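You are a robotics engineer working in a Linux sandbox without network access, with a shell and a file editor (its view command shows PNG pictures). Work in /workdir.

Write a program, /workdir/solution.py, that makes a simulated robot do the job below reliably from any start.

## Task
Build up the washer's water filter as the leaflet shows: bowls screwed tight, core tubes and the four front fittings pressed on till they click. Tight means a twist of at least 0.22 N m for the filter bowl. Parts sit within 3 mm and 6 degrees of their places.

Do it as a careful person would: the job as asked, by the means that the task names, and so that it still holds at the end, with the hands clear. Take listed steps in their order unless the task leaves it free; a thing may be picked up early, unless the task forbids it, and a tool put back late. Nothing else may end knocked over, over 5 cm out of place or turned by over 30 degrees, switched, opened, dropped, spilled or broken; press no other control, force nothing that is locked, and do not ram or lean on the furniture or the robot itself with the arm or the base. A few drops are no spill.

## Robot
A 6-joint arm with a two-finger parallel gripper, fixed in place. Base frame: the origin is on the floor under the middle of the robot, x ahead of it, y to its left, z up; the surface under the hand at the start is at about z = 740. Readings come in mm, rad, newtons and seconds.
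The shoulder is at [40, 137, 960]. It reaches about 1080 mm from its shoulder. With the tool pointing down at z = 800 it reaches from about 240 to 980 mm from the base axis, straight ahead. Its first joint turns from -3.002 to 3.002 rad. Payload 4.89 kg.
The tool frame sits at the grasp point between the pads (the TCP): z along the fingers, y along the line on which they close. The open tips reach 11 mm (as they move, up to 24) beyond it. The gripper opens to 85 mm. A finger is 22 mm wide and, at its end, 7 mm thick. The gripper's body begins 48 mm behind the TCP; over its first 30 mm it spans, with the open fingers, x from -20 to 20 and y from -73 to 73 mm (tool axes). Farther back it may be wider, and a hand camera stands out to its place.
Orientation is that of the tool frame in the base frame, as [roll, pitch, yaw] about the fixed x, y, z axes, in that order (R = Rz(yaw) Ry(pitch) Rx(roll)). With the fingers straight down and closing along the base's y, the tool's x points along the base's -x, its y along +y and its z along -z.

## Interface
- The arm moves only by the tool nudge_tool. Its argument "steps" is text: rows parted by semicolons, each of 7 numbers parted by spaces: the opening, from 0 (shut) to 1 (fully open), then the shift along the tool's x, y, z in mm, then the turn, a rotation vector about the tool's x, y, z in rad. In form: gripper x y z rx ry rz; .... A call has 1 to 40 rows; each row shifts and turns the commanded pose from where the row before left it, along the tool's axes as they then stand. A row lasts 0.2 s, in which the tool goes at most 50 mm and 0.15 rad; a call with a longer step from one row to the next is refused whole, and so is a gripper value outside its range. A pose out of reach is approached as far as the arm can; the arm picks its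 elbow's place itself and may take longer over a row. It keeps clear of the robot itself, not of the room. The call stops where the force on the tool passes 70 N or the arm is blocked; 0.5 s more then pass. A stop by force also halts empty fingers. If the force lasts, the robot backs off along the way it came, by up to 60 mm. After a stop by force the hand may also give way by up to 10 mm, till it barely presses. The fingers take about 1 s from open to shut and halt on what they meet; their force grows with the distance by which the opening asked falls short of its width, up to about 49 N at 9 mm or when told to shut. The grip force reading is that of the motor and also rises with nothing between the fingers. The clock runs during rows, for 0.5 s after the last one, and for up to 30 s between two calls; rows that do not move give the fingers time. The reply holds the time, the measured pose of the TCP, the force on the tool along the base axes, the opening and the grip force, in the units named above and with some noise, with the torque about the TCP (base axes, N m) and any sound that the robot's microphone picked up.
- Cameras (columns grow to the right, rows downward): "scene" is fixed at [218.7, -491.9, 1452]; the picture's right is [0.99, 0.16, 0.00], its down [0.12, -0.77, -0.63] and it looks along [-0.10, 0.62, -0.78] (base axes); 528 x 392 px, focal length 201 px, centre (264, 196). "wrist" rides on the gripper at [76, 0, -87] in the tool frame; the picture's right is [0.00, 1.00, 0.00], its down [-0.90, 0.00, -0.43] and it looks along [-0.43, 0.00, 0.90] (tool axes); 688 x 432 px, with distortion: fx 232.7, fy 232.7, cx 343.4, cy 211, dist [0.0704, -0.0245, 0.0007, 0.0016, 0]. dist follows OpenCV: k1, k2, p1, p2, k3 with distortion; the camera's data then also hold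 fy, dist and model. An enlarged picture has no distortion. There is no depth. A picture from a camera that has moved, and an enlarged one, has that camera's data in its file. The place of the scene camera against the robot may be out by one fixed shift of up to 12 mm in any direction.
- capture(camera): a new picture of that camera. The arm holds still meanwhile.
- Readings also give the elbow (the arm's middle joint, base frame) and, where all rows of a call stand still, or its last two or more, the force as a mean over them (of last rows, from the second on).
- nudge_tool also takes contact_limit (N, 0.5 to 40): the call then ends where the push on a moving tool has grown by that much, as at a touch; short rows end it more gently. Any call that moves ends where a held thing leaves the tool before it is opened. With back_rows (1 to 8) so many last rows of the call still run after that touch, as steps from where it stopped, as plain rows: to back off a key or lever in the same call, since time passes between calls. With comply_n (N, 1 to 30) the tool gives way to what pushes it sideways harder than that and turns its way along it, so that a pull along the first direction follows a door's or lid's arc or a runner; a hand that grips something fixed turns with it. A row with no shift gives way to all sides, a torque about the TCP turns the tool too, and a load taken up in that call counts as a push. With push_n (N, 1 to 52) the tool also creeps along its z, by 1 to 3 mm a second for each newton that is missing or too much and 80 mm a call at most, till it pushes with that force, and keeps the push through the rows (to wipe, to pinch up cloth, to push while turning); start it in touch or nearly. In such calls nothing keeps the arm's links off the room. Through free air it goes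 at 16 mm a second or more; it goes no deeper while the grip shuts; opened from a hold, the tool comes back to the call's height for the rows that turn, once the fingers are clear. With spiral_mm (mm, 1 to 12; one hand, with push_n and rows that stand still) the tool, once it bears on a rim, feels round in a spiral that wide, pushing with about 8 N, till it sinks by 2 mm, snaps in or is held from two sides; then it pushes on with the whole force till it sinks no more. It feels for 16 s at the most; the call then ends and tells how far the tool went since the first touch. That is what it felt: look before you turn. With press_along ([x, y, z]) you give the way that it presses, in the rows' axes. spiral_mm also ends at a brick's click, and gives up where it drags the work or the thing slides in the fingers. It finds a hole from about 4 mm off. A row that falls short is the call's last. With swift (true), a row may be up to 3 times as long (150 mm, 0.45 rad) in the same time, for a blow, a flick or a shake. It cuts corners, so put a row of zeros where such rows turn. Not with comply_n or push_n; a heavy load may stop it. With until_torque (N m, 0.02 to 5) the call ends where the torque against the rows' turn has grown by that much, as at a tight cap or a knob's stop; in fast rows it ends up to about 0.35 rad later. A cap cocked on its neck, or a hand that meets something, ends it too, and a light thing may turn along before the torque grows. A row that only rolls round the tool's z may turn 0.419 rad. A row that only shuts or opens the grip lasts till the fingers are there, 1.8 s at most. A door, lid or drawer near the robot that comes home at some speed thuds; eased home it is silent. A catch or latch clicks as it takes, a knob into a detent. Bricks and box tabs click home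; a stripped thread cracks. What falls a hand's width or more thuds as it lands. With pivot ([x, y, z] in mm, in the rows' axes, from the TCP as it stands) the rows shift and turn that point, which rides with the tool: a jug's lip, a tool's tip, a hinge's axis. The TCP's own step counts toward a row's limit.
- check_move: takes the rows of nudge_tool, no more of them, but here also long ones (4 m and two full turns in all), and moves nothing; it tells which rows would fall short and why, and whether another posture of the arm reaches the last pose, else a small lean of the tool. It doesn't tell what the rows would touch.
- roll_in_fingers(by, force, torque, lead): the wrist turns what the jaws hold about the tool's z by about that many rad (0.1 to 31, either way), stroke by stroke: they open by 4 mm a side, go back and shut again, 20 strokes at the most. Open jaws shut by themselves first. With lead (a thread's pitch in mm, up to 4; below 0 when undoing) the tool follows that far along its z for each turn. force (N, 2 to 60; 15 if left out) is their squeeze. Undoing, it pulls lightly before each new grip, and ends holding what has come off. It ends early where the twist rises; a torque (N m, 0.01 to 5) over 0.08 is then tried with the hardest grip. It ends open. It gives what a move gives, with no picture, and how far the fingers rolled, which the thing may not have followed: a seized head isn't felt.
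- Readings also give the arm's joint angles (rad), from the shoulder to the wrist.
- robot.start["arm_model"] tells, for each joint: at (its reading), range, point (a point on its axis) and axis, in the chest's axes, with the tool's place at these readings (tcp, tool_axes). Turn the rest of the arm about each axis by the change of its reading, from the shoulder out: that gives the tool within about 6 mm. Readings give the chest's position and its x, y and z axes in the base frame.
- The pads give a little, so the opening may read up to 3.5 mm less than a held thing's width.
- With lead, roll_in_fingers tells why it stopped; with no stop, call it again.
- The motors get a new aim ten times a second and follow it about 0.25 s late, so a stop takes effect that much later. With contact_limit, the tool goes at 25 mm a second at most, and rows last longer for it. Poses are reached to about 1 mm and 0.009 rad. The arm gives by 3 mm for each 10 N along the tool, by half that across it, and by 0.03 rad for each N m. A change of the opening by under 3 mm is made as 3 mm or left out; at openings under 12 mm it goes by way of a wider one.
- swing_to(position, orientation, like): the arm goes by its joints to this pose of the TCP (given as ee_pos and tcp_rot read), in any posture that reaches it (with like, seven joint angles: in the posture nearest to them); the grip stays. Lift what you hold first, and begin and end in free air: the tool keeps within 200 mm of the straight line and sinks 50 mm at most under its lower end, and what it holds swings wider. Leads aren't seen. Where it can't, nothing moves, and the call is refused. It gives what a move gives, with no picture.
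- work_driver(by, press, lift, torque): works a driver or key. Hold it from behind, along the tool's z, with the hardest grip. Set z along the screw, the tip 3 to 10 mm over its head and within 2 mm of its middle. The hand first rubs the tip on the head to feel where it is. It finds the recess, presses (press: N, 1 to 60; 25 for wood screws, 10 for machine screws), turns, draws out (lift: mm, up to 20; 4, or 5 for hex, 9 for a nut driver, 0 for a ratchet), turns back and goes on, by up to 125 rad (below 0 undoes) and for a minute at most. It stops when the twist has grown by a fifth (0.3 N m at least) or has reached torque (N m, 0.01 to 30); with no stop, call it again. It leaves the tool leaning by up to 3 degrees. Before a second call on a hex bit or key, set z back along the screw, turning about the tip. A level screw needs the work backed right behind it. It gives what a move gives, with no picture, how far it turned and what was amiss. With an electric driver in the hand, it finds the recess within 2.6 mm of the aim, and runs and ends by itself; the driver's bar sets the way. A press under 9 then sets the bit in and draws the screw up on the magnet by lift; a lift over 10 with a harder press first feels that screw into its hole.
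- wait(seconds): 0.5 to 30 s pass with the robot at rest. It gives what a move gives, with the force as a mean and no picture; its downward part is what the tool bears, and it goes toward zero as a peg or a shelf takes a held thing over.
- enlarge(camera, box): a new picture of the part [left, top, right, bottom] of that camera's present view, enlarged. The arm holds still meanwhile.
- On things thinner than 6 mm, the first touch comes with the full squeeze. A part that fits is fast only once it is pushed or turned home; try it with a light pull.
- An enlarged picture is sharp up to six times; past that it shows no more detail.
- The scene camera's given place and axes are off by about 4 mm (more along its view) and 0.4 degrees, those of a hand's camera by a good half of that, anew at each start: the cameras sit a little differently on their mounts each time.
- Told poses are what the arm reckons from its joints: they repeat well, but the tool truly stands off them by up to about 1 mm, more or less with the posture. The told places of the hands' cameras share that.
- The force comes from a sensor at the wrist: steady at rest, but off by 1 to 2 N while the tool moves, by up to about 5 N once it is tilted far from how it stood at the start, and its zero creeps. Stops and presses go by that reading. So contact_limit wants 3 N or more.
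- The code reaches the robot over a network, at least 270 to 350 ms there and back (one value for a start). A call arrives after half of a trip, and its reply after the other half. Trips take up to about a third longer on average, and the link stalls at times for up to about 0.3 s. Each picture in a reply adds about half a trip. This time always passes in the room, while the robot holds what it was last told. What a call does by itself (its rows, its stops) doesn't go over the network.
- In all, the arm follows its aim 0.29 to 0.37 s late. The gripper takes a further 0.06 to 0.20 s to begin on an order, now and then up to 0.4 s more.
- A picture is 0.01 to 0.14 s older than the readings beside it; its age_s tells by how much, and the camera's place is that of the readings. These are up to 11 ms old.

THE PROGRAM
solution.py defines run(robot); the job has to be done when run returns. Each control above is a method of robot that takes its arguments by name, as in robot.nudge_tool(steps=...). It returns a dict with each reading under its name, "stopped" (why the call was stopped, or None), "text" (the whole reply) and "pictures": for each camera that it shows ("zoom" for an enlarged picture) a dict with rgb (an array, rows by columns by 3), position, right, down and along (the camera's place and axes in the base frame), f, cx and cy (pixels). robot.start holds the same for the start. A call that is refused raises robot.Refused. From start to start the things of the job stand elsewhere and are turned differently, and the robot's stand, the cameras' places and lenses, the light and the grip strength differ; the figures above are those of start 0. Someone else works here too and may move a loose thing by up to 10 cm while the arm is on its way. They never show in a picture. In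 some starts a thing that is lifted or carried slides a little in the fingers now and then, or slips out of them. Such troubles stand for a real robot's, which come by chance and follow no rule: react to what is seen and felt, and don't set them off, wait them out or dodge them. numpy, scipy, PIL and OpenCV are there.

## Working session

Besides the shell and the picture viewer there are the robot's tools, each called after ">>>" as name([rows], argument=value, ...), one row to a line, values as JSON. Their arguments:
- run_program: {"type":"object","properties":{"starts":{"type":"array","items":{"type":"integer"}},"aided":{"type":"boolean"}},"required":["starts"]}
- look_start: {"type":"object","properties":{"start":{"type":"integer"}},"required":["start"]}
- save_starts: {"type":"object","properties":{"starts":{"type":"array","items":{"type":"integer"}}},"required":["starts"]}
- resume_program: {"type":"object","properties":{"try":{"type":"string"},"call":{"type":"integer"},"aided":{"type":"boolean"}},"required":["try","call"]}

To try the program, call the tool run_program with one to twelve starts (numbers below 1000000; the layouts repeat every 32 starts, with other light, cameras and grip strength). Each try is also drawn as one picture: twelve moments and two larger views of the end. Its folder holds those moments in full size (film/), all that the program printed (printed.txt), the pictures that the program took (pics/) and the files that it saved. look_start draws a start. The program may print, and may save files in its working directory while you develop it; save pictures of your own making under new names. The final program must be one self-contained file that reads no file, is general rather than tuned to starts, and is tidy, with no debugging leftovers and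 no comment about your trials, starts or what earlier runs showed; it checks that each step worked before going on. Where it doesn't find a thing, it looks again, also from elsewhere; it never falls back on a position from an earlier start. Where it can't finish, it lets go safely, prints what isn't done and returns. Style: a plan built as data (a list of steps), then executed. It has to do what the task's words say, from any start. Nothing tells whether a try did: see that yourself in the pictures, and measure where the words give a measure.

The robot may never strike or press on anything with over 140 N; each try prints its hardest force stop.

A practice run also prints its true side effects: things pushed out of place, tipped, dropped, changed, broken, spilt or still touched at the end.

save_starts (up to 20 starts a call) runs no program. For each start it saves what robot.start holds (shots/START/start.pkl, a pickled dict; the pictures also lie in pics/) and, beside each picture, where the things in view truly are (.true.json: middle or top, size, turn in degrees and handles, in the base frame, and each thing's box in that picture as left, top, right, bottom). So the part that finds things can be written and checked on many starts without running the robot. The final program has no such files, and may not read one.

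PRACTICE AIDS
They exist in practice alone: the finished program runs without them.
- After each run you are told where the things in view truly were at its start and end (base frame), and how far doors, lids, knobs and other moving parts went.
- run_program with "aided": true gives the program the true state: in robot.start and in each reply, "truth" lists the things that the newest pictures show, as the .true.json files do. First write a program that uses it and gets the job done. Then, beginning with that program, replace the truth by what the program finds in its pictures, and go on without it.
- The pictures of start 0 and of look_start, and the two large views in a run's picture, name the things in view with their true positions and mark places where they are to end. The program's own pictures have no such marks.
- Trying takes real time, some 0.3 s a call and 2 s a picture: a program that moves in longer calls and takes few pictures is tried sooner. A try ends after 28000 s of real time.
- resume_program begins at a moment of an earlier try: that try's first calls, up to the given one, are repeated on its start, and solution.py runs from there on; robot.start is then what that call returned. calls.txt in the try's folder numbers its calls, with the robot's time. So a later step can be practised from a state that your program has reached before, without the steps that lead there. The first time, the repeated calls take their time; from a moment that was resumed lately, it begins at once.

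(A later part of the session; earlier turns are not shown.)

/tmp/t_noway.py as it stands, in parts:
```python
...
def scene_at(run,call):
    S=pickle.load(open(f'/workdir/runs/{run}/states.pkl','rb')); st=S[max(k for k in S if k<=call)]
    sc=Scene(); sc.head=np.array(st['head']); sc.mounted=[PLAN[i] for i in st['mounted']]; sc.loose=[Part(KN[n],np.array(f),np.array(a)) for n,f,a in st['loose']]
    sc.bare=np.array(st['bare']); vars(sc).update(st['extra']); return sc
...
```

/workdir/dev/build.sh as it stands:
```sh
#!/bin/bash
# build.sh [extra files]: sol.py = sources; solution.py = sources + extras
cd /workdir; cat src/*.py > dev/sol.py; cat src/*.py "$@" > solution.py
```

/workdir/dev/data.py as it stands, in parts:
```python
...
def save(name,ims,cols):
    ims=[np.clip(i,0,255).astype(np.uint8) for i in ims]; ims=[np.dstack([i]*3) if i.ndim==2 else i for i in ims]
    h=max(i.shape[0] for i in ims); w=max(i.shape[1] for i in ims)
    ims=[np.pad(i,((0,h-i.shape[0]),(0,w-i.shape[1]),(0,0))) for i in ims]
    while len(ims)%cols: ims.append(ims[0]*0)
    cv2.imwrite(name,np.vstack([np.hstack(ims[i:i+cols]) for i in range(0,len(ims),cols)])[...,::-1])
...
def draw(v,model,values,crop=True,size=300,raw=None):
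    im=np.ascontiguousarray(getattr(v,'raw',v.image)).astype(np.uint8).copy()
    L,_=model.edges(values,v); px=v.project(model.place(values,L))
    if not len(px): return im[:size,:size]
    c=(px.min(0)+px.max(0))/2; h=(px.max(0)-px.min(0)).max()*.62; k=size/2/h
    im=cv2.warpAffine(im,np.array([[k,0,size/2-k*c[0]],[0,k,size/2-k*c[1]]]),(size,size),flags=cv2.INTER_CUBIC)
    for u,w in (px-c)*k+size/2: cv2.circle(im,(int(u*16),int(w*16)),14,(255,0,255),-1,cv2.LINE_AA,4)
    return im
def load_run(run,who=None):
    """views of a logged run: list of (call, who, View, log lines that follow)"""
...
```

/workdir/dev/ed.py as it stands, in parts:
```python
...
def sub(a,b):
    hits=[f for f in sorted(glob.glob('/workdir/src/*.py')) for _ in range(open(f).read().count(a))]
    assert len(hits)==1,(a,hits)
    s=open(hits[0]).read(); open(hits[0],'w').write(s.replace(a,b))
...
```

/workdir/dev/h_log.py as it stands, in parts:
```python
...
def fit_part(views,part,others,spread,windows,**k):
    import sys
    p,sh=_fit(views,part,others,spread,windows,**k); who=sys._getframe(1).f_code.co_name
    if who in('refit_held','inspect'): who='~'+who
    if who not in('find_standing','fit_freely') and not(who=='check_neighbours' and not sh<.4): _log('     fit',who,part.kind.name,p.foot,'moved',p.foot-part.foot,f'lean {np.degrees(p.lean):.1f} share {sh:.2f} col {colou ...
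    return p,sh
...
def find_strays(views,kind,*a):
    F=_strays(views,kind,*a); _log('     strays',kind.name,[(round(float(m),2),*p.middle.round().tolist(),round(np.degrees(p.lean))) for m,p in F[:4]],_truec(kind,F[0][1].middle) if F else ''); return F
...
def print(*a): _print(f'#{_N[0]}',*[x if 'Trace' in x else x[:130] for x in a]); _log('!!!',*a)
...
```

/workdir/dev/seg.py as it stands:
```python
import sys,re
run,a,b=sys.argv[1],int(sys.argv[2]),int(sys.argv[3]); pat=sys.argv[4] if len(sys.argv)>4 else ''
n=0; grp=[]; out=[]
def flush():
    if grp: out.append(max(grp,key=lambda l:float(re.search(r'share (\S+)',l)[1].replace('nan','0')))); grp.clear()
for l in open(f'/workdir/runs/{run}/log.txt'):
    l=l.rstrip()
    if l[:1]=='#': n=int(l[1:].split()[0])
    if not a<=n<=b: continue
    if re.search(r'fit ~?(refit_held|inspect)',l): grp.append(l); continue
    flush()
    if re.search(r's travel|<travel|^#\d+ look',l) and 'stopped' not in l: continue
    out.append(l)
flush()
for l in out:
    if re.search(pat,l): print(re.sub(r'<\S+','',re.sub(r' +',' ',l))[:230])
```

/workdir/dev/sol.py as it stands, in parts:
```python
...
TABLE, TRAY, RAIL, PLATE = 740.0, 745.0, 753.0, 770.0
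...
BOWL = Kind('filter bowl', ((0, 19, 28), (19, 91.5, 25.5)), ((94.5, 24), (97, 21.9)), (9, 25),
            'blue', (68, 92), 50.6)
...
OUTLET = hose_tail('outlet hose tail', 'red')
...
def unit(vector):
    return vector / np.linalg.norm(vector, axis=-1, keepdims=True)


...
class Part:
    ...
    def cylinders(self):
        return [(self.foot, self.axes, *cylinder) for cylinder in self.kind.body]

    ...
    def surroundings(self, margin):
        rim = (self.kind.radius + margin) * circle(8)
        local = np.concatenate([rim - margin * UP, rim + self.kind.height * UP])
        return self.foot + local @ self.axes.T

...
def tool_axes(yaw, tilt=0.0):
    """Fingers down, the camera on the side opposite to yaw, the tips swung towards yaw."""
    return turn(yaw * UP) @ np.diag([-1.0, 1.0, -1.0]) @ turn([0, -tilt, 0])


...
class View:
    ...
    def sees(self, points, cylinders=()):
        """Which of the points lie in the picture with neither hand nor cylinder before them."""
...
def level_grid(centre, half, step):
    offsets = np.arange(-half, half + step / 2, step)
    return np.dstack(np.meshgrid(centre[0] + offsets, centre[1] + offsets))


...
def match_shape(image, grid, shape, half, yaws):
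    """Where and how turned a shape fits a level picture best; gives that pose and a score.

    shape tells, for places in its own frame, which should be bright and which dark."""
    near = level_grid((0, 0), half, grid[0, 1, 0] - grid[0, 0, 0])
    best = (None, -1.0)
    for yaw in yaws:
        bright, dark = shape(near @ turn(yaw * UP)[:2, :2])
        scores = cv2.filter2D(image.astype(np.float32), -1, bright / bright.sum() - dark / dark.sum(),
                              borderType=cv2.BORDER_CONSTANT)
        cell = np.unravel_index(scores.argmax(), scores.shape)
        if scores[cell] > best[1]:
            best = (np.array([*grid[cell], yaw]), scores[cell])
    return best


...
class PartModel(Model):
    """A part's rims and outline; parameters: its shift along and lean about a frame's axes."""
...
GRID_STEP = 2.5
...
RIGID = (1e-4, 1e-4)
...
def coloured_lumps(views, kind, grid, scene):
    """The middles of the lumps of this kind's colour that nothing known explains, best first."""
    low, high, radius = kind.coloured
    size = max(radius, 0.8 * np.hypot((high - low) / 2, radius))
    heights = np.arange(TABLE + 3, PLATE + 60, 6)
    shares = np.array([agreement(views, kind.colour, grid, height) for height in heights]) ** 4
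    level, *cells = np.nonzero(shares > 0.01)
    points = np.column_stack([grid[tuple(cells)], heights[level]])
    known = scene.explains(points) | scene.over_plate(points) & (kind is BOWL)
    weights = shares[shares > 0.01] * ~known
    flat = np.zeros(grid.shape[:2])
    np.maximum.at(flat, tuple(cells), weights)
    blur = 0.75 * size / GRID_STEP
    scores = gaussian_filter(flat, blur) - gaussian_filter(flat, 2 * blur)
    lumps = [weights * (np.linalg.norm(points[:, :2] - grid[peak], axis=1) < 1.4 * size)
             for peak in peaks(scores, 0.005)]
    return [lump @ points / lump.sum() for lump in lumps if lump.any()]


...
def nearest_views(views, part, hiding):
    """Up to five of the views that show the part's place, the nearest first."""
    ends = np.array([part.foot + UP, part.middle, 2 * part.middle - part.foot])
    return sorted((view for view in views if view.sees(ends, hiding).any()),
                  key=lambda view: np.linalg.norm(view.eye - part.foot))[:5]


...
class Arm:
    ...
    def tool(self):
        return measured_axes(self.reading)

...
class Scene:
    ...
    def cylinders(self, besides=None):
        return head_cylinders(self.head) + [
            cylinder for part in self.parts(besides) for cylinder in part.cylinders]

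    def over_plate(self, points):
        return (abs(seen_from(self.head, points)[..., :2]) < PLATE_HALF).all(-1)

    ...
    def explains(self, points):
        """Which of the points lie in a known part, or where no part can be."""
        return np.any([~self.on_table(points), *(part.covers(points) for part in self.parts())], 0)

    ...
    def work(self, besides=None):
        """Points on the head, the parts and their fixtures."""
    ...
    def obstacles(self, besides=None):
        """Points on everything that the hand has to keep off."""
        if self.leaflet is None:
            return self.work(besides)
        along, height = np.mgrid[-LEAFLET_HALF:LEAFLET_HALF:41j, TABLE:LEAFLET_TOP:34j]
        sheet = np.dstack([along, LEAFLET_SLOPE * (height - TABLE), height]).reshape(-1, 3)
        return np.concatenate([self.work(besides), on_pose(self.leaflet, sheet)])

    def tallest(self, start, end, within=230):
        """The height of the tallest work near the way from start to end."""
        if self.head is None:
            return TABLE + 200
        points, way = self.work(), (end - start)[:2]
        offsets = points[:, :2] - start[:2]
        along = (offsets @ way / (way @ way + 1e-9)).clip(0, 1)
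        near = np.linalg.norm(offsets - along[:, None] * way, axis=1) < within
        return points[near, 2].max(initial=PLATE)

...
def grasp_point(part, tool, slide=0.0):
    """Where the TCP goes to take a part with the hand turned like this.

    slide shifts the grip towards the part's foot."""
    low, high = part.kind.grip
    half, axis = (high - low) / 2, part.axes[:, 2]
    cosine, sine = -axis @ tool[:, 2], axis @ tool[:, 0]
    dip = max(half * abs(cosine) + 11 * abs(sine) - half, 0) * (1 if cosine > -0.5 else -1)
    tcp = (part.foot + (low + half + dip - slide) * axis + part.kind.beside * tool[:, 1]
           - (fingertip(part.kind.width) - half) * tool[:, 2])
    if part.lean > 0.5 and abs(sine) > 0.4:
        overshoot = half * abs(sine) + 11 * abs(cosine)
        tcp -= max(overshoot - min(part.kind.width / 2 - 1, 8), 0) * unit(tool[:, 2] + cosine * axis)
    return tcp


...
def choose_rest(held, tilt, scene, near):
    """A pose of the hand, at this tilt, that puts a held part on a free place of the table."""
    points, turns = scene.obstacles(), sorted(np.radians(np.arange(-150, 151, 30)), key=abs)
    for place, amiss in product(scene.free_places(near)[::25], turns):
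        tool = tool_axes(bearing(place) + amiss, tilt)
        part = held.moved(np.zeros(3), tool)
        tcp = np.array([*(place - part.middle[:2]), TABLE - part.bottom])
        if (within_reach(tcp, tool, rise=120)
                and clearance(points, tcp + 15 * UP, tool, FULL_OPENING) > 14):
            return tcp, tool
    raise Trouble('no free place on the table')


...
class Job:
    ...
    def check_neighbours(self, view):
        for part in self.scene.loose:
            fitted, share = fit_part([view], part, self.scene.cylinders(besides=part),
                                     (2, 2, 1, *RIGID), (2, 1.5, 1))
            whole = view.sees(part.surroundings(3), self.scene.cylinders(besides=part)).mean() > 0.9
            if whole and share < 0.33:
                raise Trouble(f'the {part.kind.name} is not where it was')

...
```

```bash
cd /workdir; python dev/seg.py 035_start2 96 215 'grasp |strays|!!!|fit ' | cut -c1-220 | head -40; echo; python dev/seg.py 035_start5 84 230 'grasp |strays|!!!|fit ' | cut -c1-220 | head -50
```

```text
!!! seal ring at +0 mm along the head: DROPPED
 fit ~inspect seal ring [683.61 156.97 779.51] moved [ 0.27 -0.37 1.51] lean 0.0 share 0.27 col 0.00
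 fit ~inspect seal ring [683.1 157.41 777.96] moved [-0.04 -0.13 -0.04] lean 0.0 share 0.30 col 0.00
 fit ~inspect seal ring [683.34 157.07 782.56] moved [ 0.12 -0.24 -3.44] lean 0.0 share 0.31 col 0.00
 strays seal ring [(0.56, 549.0, 190.0, 765.0, 123), (0.14, 374.0, 434.0, 782.0, 130), (0.12, 553.0, 185.0, 758.0, 20), (0.04, 543.0, 198.0, 753.0, 30)] true-est [ 0.18 -0.62 0.06] tilt 59
 strays seal ring [(0.5, 549.0, 189.0, 765.0, 57), (0.1, 553.0, 185.0, 757.0, 168), (0.05, 545.0, 199.0, 762.0, 130)] true-est [-0.23 0.27 0.32] tilt 59
 grasp seal ring grips_on w 8 part lean 57 tilt -43 hand lean 14 roll 1.2 room 6.6
 fit refit_loose seal ring [550.12 187.82 763.86] moved [ 0.19 0.14 -0. ] lean 56.7 share 0.81 col 1.00 true-est [ -1.12 1.18 -33.86] tilt 59
 fit refit_loose seal ring [550.19 187.6 763.86] moved [ 0.07 -0.22 -0. ] lean 56.7 share 0.87 col 1.00 true-est [ -1.19 1.4 -33.86] tilt 59
 fit refit_loose seal ring [548.96 190.97 763.86] moved [-1.22 3.37 -0. ] lean 56.7 share 0.51 col 0.71 true-est [-5.96 7.03 -2.86] tilt 10
 grasp seal ring grips_on w 8 part lean 57 tilt 0 hand lean 57 roll -1.2 room 3.9
 fit refit_loose seal ring [548.96 190.97 763.86] moved [0. 0. 0.] lean 56.7 share nan col 0.00
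!!! seal ring at +0 mm along the head: the seal ring is not where it was
 fit ~inspect seal ring [683.63 157.09 779.62] moved [ 0.23 -0.38 1.62] lean 0.0 share 0.27 col 0.00
 fit ~inspect seal ring [683.18 157.26 778.02] moved [-0.07 -0.1 0.02] lean 0.0 share 0.31 col 0.00
 fit ~inspect seal ring [683.52 157.04 783.23] moved [ 0. -0.34 -2.77] lean 0.0 share 0.33 col 0.00
 strays seal ring [(0.72, 536.0, 200.0, 758.0, 145), (0.61, 537.0, 199.0, 757.0, 148), (0.45, 537.0, 199.0, 757.0, 29), (0.24, 538.0, 198.0, 751.0, 14)] true-est [ 0.69 -1.14 -1.21] tilt 35

!!! seal ring at -85 mm along the head: DROPPED
 fit ~inspect seal ring [680.93 456.5 778.12] moved [-0.46 -0.39 0.12] lean 0.0 share 0.42 col 0.00 true-est [-165.93 21.5 -35.12] tilt 9
 fit ~inspect seal ring [681.12 456.3 779.35] moved [ 0.02 -0.71 1.35] lean 0.0 share 0.39 col 0.00
 fit ~inspect seal ring [680.81 456.83 779.09] moved [-0.73 0.01 1.09] lean 0.0 share 0.38 col 0.00
 strays seal ring [(0.85, 515.0, 478.0, 751.0, 173), (0.84, 515.0, 478.0, 751.0, 173), (0.84, 515.0, 478.0, 751.0, 173), (0.75, 515.0, 478.0, 751.0, 173)] true-est [0.06 0.18 0.01] tilt 9
 strays seal ring [(0.73, 515.0, 478.0, 752.0, 171), (0.73, 515.0, 478.0, 752.0, 171), (0.72, 515.0, 478.0, 752.0, 171), (0.71, 515.0, 478.0, 752.0, 171)] true-est [-0.27 0.41 -0.75] tilt 9
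 grasp seal ring grips_on w 8 part lean 9 tilt 0 hand lean 9 roll 2.7 room 7.8
 fit refit_loose seal ring [515.03 477.46 749.28] moved [ 0.09 0.05 -0. ] lean 8.7 share 0.82 col 0.96 true-est [-0.03 0.54 -6.28] tilt 9
 fit refit_loose seal ring [514.95 477.58 749.28] moved [-0.08 0.12 -0. ] lean 8.7 share 0.73 col 0.62 true-est [ 0.05 0.42 -6.28] tilt 9
 grasp seal ring grips_on w 8 part lean 9 tilt -26 hand lean 18 roll -2.7 room 3.0
 fit refit_loose seal ring [515.52 477.51 749.28] moved [ 0.57 -0.07 0. ] lean 8.7 share 0.90 col 1.00 true-est [-0.52 0.49 -6.28] tilt 9
 fit refit_loose seal ring [515.14 477.52 749.28] moved [-0.38 0.02 -0. ] lean 8.7 share 0.95 col 1.00 true-est [-0.14 0.48 -6.28] tilt 9
 fit refit_loose seal ring [515.09 477.63 749.28] moved [-0.05 0.1 -0. ] lean 8.7 share 0.95 col 1.00 true-est [-0.09 0.37 -6.28] tilt 9
 strays seal ring [(0.78, 555.0, 358.0, 741.0, 0), (0.78, 555.0, 358.0, 741.0, 0), (0.78, 555.0, 358.0, 741.0, 0), (0.77, 555.0, 358.0, 741.0, 0)] true-est [ 0.38 -0.2 0.62] tilt 0
 grasp seal ring grips_on w 8 part lean 0 tilt -0 hand lean 0 roll 0.0 room 15.0
 fit refit_loose seal ring [554. 358.27 740. ] moved [-0.62 0.07 0. ] lean 0.0 share 0.90 col 1.00 true-est [ 1. -0.27 -0. ] tilt 0
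 fit refit_loose seal ring [553.83 357.53 740. ] moved [-0.17 -0.74 -0. ] lean 0.0 share 0.14 col 0.00
!!! seal ring at -85 mm along the head: the seal ring is not where it was
 fit ~inspect seal ring [680.77 456.47 778.1 ] moved [-0.45 -0.52 0.1 ] lean 0.0 share 0.42 col 0.00 true-est [-201.77 -117.47 -38.1 ] tilt 0
 fit ~inspect seal ring [681.23 456.35 779.23] moved [-0.08 -0.62 1.23] lean 0.0 share 0.37 col 0.00
 fit ~inspect seal ring [680.87 456.74 778.99] moved [-0.63 -0.06 0.99] lean 0.0 share 0.38 col 0.00
 strays seal ring [(0.78, 479.0, 339.0, 742.0, 177), (0.78, 479.0, 339.0, 742.0, 177), (0.78, 479.0, 339.0, 742.0, 177), (0.78, 479.0, 339.0, 742.0, 177)] true-est [0.14 0.26 0.07] tilt 0
```

```bash
cd /workdir; python dev/seg.py 035_start2 1094 1260 'grasp |strays|!!!|fit ' | cut -c1-220 | head -40;  echo; python dev/seg.py 035_start2 1586 1710 'grasp |strays|!!!|fit ' | cut -c1-220 | head -30; python dev/seg.py 035_start23 1135 1273 'grasp |strays|!!!' | cut -c1-220 | head
```

```text
!!! filter bowl at -85 mm along the head: DROPPED
 fit ~inspect filter bowl [754.15 204.67 782.68] moved [0.04 0.01 0.68] lean 0.0 share 0.27 col 0.04
 fit ~inspect filter bowl [754.26 204.68 775.91] moved [0.02 0.02 1.91] lean 0.0 share 0.24 col 0.00
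 fit ~inspect filter bowl [754.04 204.87 774.63] moved [0.03 0.01 0.63] lean 0.0 share 0.24 col 0.00
 strays filter bowl [(0.51, 616.0, -102.0, 767.0, 93), (0.06, 571.0, 122.0, 812.0, 6), (0.05, 970.0, 97.0, 800.0, 43), (0.05, 577.0, 193.0, 816.0, 5)] true-est [ 0.59 -0.33 0.49] tilt 92
 strays filter bowl [(0.47, 616.0, -102.0, 767.0, 92), (0.04, 627.0, -75.0, 797.0, 1), (0.04, 637.0, -60.0, 788.0, 3), (0.04, 627.0, -79.0, 790.0, 4)] true-est [ 0.64 -0.17 0.02] tilt 92
 grasp filter bowl grips_on w 51 part lean 92 tilt 43 hand lean 49 roll 1.0 room 15.0
 fit refit_loose filter bowl [636.12 -57.78 768.79] moved [-0.13 -0.14 -0.02] lean 92.2 share 0.74 col 0.84 true-est [-19.12 -44.22 -41.79] tilt 92
 fit refit_loose filter bowl [636.1 -58.09 768.79] moved [-0.02 -0.31 -0.02] lean 92.2 share 0.78 col 0.80 true-est [-19.1 -43.91 -41.79] tilt 92
 fit refit_loose filter bowl [636.41 -57.88 768.79] moved [ 0.3 0.21 -0.02] lean 92.2 share 0.73 col 0.71 true-est [-19.41 -44.12 -41.79] tilt 92
 strays filter bowl [(0.35, 538.0, -76.0, 789.0, 0), (0.35, 538.0, -76.0, 789.0, 0), (0.35, 538.0, -76.0, 789.0, 0), (0.06, 533.0, -82.0, 790.0, 12)] true-est [0.25 0.18 0.03] tilt 0
 grasp filter bowl grips_on w 51 part lean 0 tilt -0 hand lean 0 roll -0.0 room 15.0
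 fit refit_loose filter bowl [538.18 -76.08 740. ] moved [0.4 0.01 0. ] lean 0.0 share 0.69 col 0.21 true-est [-0.18 0.08 -0. ] tilt 0
 fit refit_loose filter bowl [537.93 -76.23 740. ] moved [-0.25 -0.15 -0. ] lean 0.0 share 0.78 col 0.38 true-est [0.07 0.23 0. ] tilt 0
 fit refit_loose filter bowl [538.14 -76.25 740.01] moved [ 0.21 -0.02 0.01] lean 0.0 share 0.74 col 0.39 true-est [-0.14 0.25 -0.01] tilt 0
 fit ~refit_held filter bowl [753.66 204.16 886.2 ] moved [-0.16 0.09 -0.4 ] lean 0.1 share 0.65 col 0.64 true-est [-0.66 -0.16 0.8 ] tilt 0
 fit ~inspect filter bowl [754.04 205.84 774.75] moved [0.02 0. 0.75] lean 0.0 share 0.69 col 0.48 true-est [-0.04 0.16 -0.75] tilt 0
 grasp filter bowl grips_on w 51 part lean 0 tilt 17 hand lean 17 roll -0.0 room 15.0
 fit refit_loose filter bowl [1011.07 99.16 745.01] moved [-0.29 0.03 0.01] lean 0.0 share 0.66 col 0.45 true-est [-0.07 -0.16 -0.01] tilt 0
 fit refit_loose filter bowl [1012.53 98.96 745. ] moved [ 1.46 -0.21 0. ] lean 0.0 share 0.20 col 0.00
!!! filter bowl at +0 mm along the head: the filter bowl is not where it was
 fit ~inspect filter bowl [683.71 158. 791.59] moved [-0.01 -0.02 1.59] lean 0.0 share 0.26 col 0.11
 fit ~inspect filter bowl [683.88 158.09 774.92] moved [0.02 0.03 0.92] lean 0.0 share 0.24 col 0.00
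 fit ~inspect filter bowl [683.75 157.67 773.7 ] moved [ 0.02 0.01 -0.3 ] lean 0.0 share 0.25 col 0.00
 strays filter bowl [(0.31, 964.0, 131.0, 794.0, 0), (0.31, 964.0, 131.0, 794.0, 0), (0.05, 571.0, 121.0, 813.0, 5), (0.05, 580.0, 191.0, 813.0, 6)] true-est [ 0.36 -0.62 -1.11] tilt 0

!!! outlet hose tail at +100 mm along the head: DROPPED
 fit ~inspect outlet hose tail [560.69 161.41 780.61] moved [-0.01 0. -0.89] lean 0.0 share 0.20 col 0.00
 fit ~inspect outlet hose tail [560.64 161.52 789.43] moved [-0. -0.01 -0.07] lean 0.0 share 0.15 col 0.00
 fit ~inspect outlet hose tail [560.46 161.59 774.12] moved [-0.01 -0.01 0.62] lean 0.0 share 0.12 col 0.00
 strays outlet hose tail [(0.01, 634.0, 147.0, 790.0, 6), (0.0, 686.0, 508.0, 763.0, 14), (0.0, 858.0, -118.0, 764.0, 2), (0.0, 848.0, 138.0, 759.0, 8)]
 strays outlet hose tail [(0.0, 341.0, 417.0, 760.0, 3), (0.0, 685.0, 509.0, 760.0, 20), (0.0, 937.0, 224.0, 763.0, 13), (0.0, 795.0, -53.0, 763.0, 9)]
 strays outlet hose tail [(0.0, 378.0, 440.0, 764.0, 9), (0.0, 406.0, 548.0, 765.0, 16), (0.0, 935.0, 221.0, 763.0, 8), (0.0, 830.0, -92.0, 766.0, 12)]
!!! outlet hose tail at +100 mm along the head: no outlet hose tail was found
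 fit ~inspect outlet hose tail [560.5 161.33 789.21] moved [ 0. 0. -0.29] lean 0.0 share 0.21 col 0.00
!!! outlet hose tail at +100 mm along the head: DROPPED
 strays outlet hose tail [(0.35, 638.0, 211.0, 750.0, 102), (0.13, 648.0, 217.0, 768.0, 4), (0.13, 648.0, 217.0, 769.0, 4), (0.0, 765.0, 44.0, 764.0, 14)]
 strays outlet hose tail [(0.42, 639.0, 211.0, 750.0, 100), (0.12, 649.0, 220.0, 763.0, 7), (0.11, 649.0, 219.0, 763.0, 7)]
 grasp none outlet hose tail grips_on
 grasp outlet hose tail pinches_on w 44 part lean 100 tilt 146 hand lean 34 roll 0.8 room 12.2
 strays outlet hose tail [(0.52, 645.0, 134.0, 750.0, 99), (0.12, 645.0, 146.0, 760.0, 5), (0.12, 646.0, 146.0, 764.0, 8), (0.0, 717.0, 100.0, 764.0, 5)]
 grasp outlet hose tail grips_on w 23 part lean 99 tilt 43 hand lean 56 roll 1.0 room 15.0
 strays outlet hose tail [(0.59, 641.0, 129.0, 762.0, 0), (0.58, 641.0, 130.0, 762.0, 0), (0.58, 641.0, 130.0, 762.0, 0), (0.0, 715.0, 110.0, 765.0, 10)]
 grasp outlet hose tail grips_on w 23 part lean 0 tilt -0 hand lean 0 roll -0.0 room 15.0
!!! the filter is built up
```

```bash
cd /workdir; cat /tmp/t_noway.py; cat dev/data.py; cat dev/ed.py; grep -n "look survey" runs/035_start2/log.txt | sed -n '1,400p' | awk -F'[#: ]' '{print $3}' | tr '\n' ' ' | fold -w 200 | tail -4
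```

```text
import sys; sys.path.insert(0,'/workdir/dev')
from data import *
def scene_at(run,call):
    S=pickle.load(open(f'/workdir/runs/{run}/states.pkl','rb')); st=S[max(k for k in S if k<=call)]
    sc=Scene(); sc.head=np.array(st['head']); sc.mounted=[PLAN[i] for i in st['mounted']]; sc.loose=[Part(KN[n],np.array(f),np.array(a)) for n,f,a in st['loose']]
    sc.bare=np.array(st['bare']); vars(sc).update(st['extra']); return sc
if __name__=='__main__':
  ims=[]
  for run,call,kind in (('034_start2',299,TUBE),('034_start5',1159,INLET)):
    sc=scene_at(run,call); p=max(sc.loose_of(kind),key=lambda p:p.lean); print(p.foot,p.axes[:,2],p.bottom)
    pts=sc.obstacles(p); G=sorted(grips_on(p),key=lambda g:g[0]); print(len(G),[round(clearance(pts,t,a,kind.opening),1) for c,t,a,w in G][:60])
    V=load_run(run,lambda n,w,r:call-30<n<=call and w=='examine')
    ims+=[cv2.resize(v.raw,(480,300)) for n,w,v,r in V[-4:]]
  save('/tmp/v.png',ims,4)
import sys,pickle,time,glob; sys.path.insert(0,'/workdir/dev')
import sol
from sol import *
np.set_printoptions(precision=2,suppress=True,linewidth=170)
STARTS=[0,1,2,4,5,11,13,15,19,21,24,28]
def load(s):
    S,D,T=pickle.load(open(f'/workdir/runs/022_start{s}/data.pkl','rb'))
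    cam=Camera(S); V={k:[View(cam,p,r) for t,r,p in D if t==k] for k in('spot','cal','survey')}
    try: x=np.load(f'/tmp/cal{s}.npy'); cam.correction=x[3:]
    except OSError:
        g,_=spot_head(V['spot'][0])
        x,sup=align(V['cal'],MountModel(cam),[*g,0,0,0,0,0,0],[10,10,.1,4,4,4,.008,.008,.008],(10,8,6,4,3,2,1,.7,.7)); np.save(f'/tmp/cal{s}.npy',x)
    U=[]
    for t in T:
        if not any(u['name']==t['name'] and np.linalg.norm(np.subtract(u['centre'],t['centre']))<20 for u in U): U.append(t)
    return cam,V,x[:3],U
def save(name,ims,cols):
    ims=[np.clip(i,0,255).astype(np.uint8) for i in ims]; ims=[np.dstack([i]*3) if i.ndim==2 else i for i in ims]
    h=max(i.shape[0] for i in ims); w=max(i.shape[1] for i in ims)
    ims=[np.pad(i,((0,h-i.shape[0]),(0,w-i.shape[1]),(0,0))) for i in ims]
    while len(ims)%cols: ims.append(ims[0]*0)
    cv2.imwrite(name,np.vstack([np.hstack(ims[i:i+cols]) for i in range(0,len(ims),cols)])[...,::-1])
K=[RING,TUBE,SEDIMENT,CARBON,RESIN,CAP,BOWL,GAUGE,WHEEL,INLET,OUTLET]; KN={k.name:k for k in K}
def whiten(cam,V,h):
    pts=on_pose(h,(*NECKS[0],PLATE)+32.7*circle(48))
    cam.gain=WHITE/np.median(np.concatenate([v.sample(v.project(pts[v.sees(pts,head_cylinders(h))])) for v in V]),0)
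def load_close(s):
    S,D=pickle.load(open(f'/workdir/runs/023_start{s}/data.pkl','rb'))
    cam=Camera(S); V={}
    for t,r,p in D: V.setdefault(t,[]).append(View(cam,p,r)); V[t][-1].raw=p['rgb']
    g,_=spot_head(V.pop('spot')[0]); C=V.pop('cal')
    x,sup=align(C,MountModel(cam),[*g,0,0,0,0,0,0],[10,10,.1,4,4,4,.008,.008,.008],(10,8,6,4,3,2,1,.7,.7)); whiten(cam,C,x)
    return V
def draw(v,model,values,crop=True,size=300,raw=None):
    im=np.ascontiguousarray(getattr(v,'raw',v.image)).astype(np.uint8).copy()
    L,_=model.edges(values,v); px=v.project(model.place(values,L))
    if not len(px): return im[:size,:size]
    c=(px.min(0)+px.max(0))/2; h=(px.max(0)-px.min(0)).max()*.62; k=size/2/h
    im=cv2.warpAffine(im,np.array([[k,0,size/2-k*c[0]],[0,k,size/2-k*c[1]]]),(size,size),flags=cv2.INTER_CUBIC)
    for u,w in (px-c)*k+size/2: cv2.circle(im,(int(u*16),int(w*16)),14,(255,0,255),-1,cv2.LINE_AA,4)
    return im
def load_run(run,who=None):
    """views of a logged run: list of (call, who, View, log lines that follow)"""
    import json,re
    d=f'/workdir/runs/{run}/'; s=int(run.split('start')[1])
    _,V=pickle.load(open(d+'views.pkl','rb')); fs=sorted(glob.glob(d+'pics/*_zoom.png'),key=lambda f:int(f.split('/')[-1].split('_')[0]))
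    js=json.load(open(d+'pics/000_wrist.json')); L=open(d+'log.txt').read().split('\n')
    looks=[i for i,l in enumerate(L) if re.match(r'#\d+ look',l)]; out=[]
    import os,copy
    if os.path.exists(d+'states.pkl'):
        st=next(iter(pickle.load(open(d+'states.pkl','rb')).values())); c0=Camera.__new__(Camera)
        for k,v in st['cam'].items(): setattr(c0,k,np.array(v))
    else: c0=Camera(pickle.load(open(f'/workdir/shots/{s}/start.pkl','rb')))
    for (n,tcp,op,cor,gain),f,i in zip(V,fs[len(fs)-len(looks):],looks):
        w=L[i].split()[2]; rest=[]
        for l in L[i+1:]:
            if l[:1]=='#': break
            rest.append(l)
        if who and not who(n,w,rest): continue
        cam=copy.copy(c0); cam.correction,cam.gain=cor,gain
        p=json.load(open(f[:-3]+'json')); p['rgb']=cv2.imread(f)[...,::-1]
        v=View(cam,p,{'ee_pos':tcp,'opening':op}); v.raw=p['rgb']; out.append((n,w,v,rest))
    return out
def unpack(cam,d):
    v=View.__new__(View); vars(v).update(d); v.raw=v.image; v.image=v.image.astype(np.float32); v.camera=cam; return v
def load_drops(run):
    D=pickle.load(open(f'/workdir/runs/{run}/drops.pkl','rb')); cam=Camera.__new__(Camera); vars(cam).update(D['cam'])
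    D['survey']=[unpack(cam,d) for d in D['survey']]
    for d in D['drops']: d['views']=[unpack(cam,x) for x in d['views']]
    D['known']=[Part(KN[n],f) for n,f in D['known']]
    return D
import glob
def sub(a,b):
    hits=[f for f in sorted(glob.glob('/workdir/src/*.py')) for _ in range(open(f).read().count(a))]
    assert len(hits)==1,(a,hits)
    s=open(hits[0]).read(); open(hits[0],'w').write(s.replace(a,b))
def between(a,z,b):
    """replace from the start of a up to (not including) z"""
    hits=[f for f in sorted(glob.glob('/workdir/src/*.py')) for _ in range(open(f).read().count(a))]
    assert len(hits)==1,(a,hits)
    s=open(hits[0]).read(); i=s.index(a); j=s.index(z,i+len(a)) if z else len(s)
    open(hits[0],'w').write(s[:i]+b+s[j:])
814 1816 1818 1820 1823 1838 1840 1842 1844 1846 1849 1851 1854 1856 1858 1860 1862 1864 1866 1868 1870 1872 1874 1876 1878 1880 1883 1885 1887 1889 1891 1893 1896 1898 1900 1903 1905 1908 1910 1913 1
915 1917 1919 1921 1923 1925 1927 1929 1931 1933 1935 1937 1939 1941 1943 1945 1959 1961 1963 1965 1967 1969 1971 1973 1975 1977 1980 1982 1984 1987 1989 1991 1994 1997 1999 2001 2003 2005 2007 2009 2
011 2013 2015 2017 2019 2021 2023 2025 2027 2029 2031 2033 2035 2037 2039 2042 2044 2046 2048 2050 2053 2055 2057 2060 2062 2065 2067 2082 2084 2086 2088 2090 2092 2094 2096 2098 2100 2103 2105 2108 2
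110 2112 2115 2117 2119 2121 2123 2125 2127 2129 2131 2133 2135 
```

```bash
cd /workdir/dev; cp -r ../src /tmp/src_bak035; python - <<'E'
from ed import *
sub('''    """A pose of the hand, at this tilt, that puts a held part on a free place of the table."""
    points, turns = scene.obstacles(), sorted(np.radians(np.arange(-150, 151, 30)), key=abs)
''','''    """A pose of the hand, at this tilt, that puts a held part on a free place of the table.

    A part that has to lie there points its top at the robot, from where it can be stood up."""
    points = scene.obstacles()
    turns = sorted(np.radians(np.arange(-150, 151, 30)),
                   key=lambda amiss: abs(amiss) + 5 * tool_axes(amiss, tilt)[0] @ held.axes[:, 2])
''')
sub('''    heights = np.arange(TABLE + 3, PLATE + 60, 6)
''','''    heights = np.arange(TABLE + 3, scene.tallest(scene.head, scene.head, 100) + 45, 6)
''')
sub('''        points, way = self.work(), (end - start)[:2]''','''        points, way = self.work(), end[:2] - start[:2]''')
sub('''    known = scene.explains(points) | scene.over_plate(points) & (kind is BOWL)
''','''    known = scene.explains(points) | np.where(scene.over_plate(points), kind is BOWL,
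                                              points[:, 2] > PLATE + 60)
''')
E
./build.sh dev/h_log.py; cat > /tmp/t_top.py <<'E'
import sys; sys.path.insert(0,'/tmp')
from t_noway import *
run='035_start2'
V=[v for n,w,v,r in load_run(run,lambda n,w,r:1586<n<1630 and w=='survey')]
print(len(V)); sc=scene_at(run,1629); print([p.kind.name for p in sc.loose],len(sc.mounted))
t=time.time(); F=find_strays(V[:17],OUTLET,level_grid(sc.head,560,GRID_STEP),sc,6); print(time.time()-t)
for m,p in F[:5]: print(round(m,2),p.middle,np.degrees(p.lean))
if F:
  p=F[0][1]; N=nearest_views(V[:17],p,sc.cylinders()); save('/tmp/v.png',[draw(v,PartModel(p),np.zeros(5)) for v in N],5)
E
python /tmp/t_top.py
```

```text
15
[] 18
28.553675651550293
0.48 [605.6  100.28 893.62] 0.6191353306495382
0.01 [633.57 146.99 790.11] 6.0045484856401075
0.0 [685.92 508.43 762.83] 14.288455871656522
0.0 [840.74 128.23 763.19] 3.9689089670626894
0.0 [347.49 411.3  763.11] 4.573845507166001
```

```bash
cd /workdir; awk 'length>100{print FILENAME": "FNR": "length}' src/*.py; python - <<'E'
import ast,re,collections
s=open('dev/sol.py').read(); t=ast.parse(s)
names=collections.Counter(re.findall(r'[A-Za-z_]\w*',s))
defs=set()
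for n in ast.walk(t):
    if isinstance(n,(ast.FunctionDef,ast.ClassDef)): defs.add(n.name)
    if isinstance(n,ast.Name) and isinstance(n.ctx,ast.Store): defs.add(n.id)
    if isinstance(n,ast.Attribute) and isinstance(n.ctx,ast.Store): defs.add(n.attr)
    if isinstance(n,ast.alias): defs.add(n.asname or n.name)
print([d for d in defs if names[d]<2])
for f in ast.walk(t):
    if isinstance(f,ast.FunctionDef):
        st={n.id for n in ast.walk(f) if isinstance(n,ast.Name) and isinstance(n.ctx,ast.Store)}|{a.arg for a in f.args.args}
        ld={n.id for n in ast.walk(f) if isinstance(n,ast.Name) and isinstance(n.ctx,ast.Load)}
        u=st-ld-{'_','self'}
        if u: print(f.name,u)
E
```

```text
src/b_vision.py: 250: 102
src/e_scene.py: 133: 101
['run', '__str__']
adopt {'values'}
check_neighbours {'fitted'}
```

```bash
cd /workdir/dev; python - <<'E'
from ed import *
sub('''        scores = cv2.filter2D(image.astype(np.float32), -1, bright / bright.sum() - dark / dark.sum(),
                              borderType=cv2.BORDER_CONSTANT)
''','''        kernel = bright / bright.sum() - dark / dark.sum()
        scores = cv2.filter2D(image.astype(np.float32), -1, kernel, borderType=cv2.BORDER_CONSTANT)
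''')
sub('''        overshoot = half * abs(sine) + 11 * abs(cosine)
        tcp -= max(overshoot - min(part.kind.width / 2 - 1, 8), 0) * unit(tool[:, 2] + cosine * axis)
''','''        overshoot = half * abs(sine) + 11 * abs(cosine) - min(part.kind.width / 2 - 1, 8)
        tcp -= max(overshoot, 0) * unit(tool[:, 2] + cosine * axis)
''')
sub('''        for part in self.scene.loose:
            fitted, share = fit_part([view], part, self.scene.cylinders(besides=part),
                                     (2, 2, 1, *RIGID), (2, 1.5, 1))
            whole = view.sees(part.surroundings(3), self.scene.cylinders(besides=part)).mean() > 0.9
            if whole and share < 0.33:
''','''        """Makes sure that the loose parts in full view are where they were noted."""
        for part in self.scene.loose:
            hiding = self.scene.cylinders(besides=part)
            _, share = fit_part([view], part, hiding, (2, 2, 1, *RIGID), (2, 1.5, 1))
            if view.sees(part.surroundings(3), hiding).mean() > 0.9 and share < 0.33:
''')
E
./build.sh dev/h_log.py; awk 'length>100{print FILENAME": "FNR": "length}' ../src/*.py
```

```text
(no output)
```

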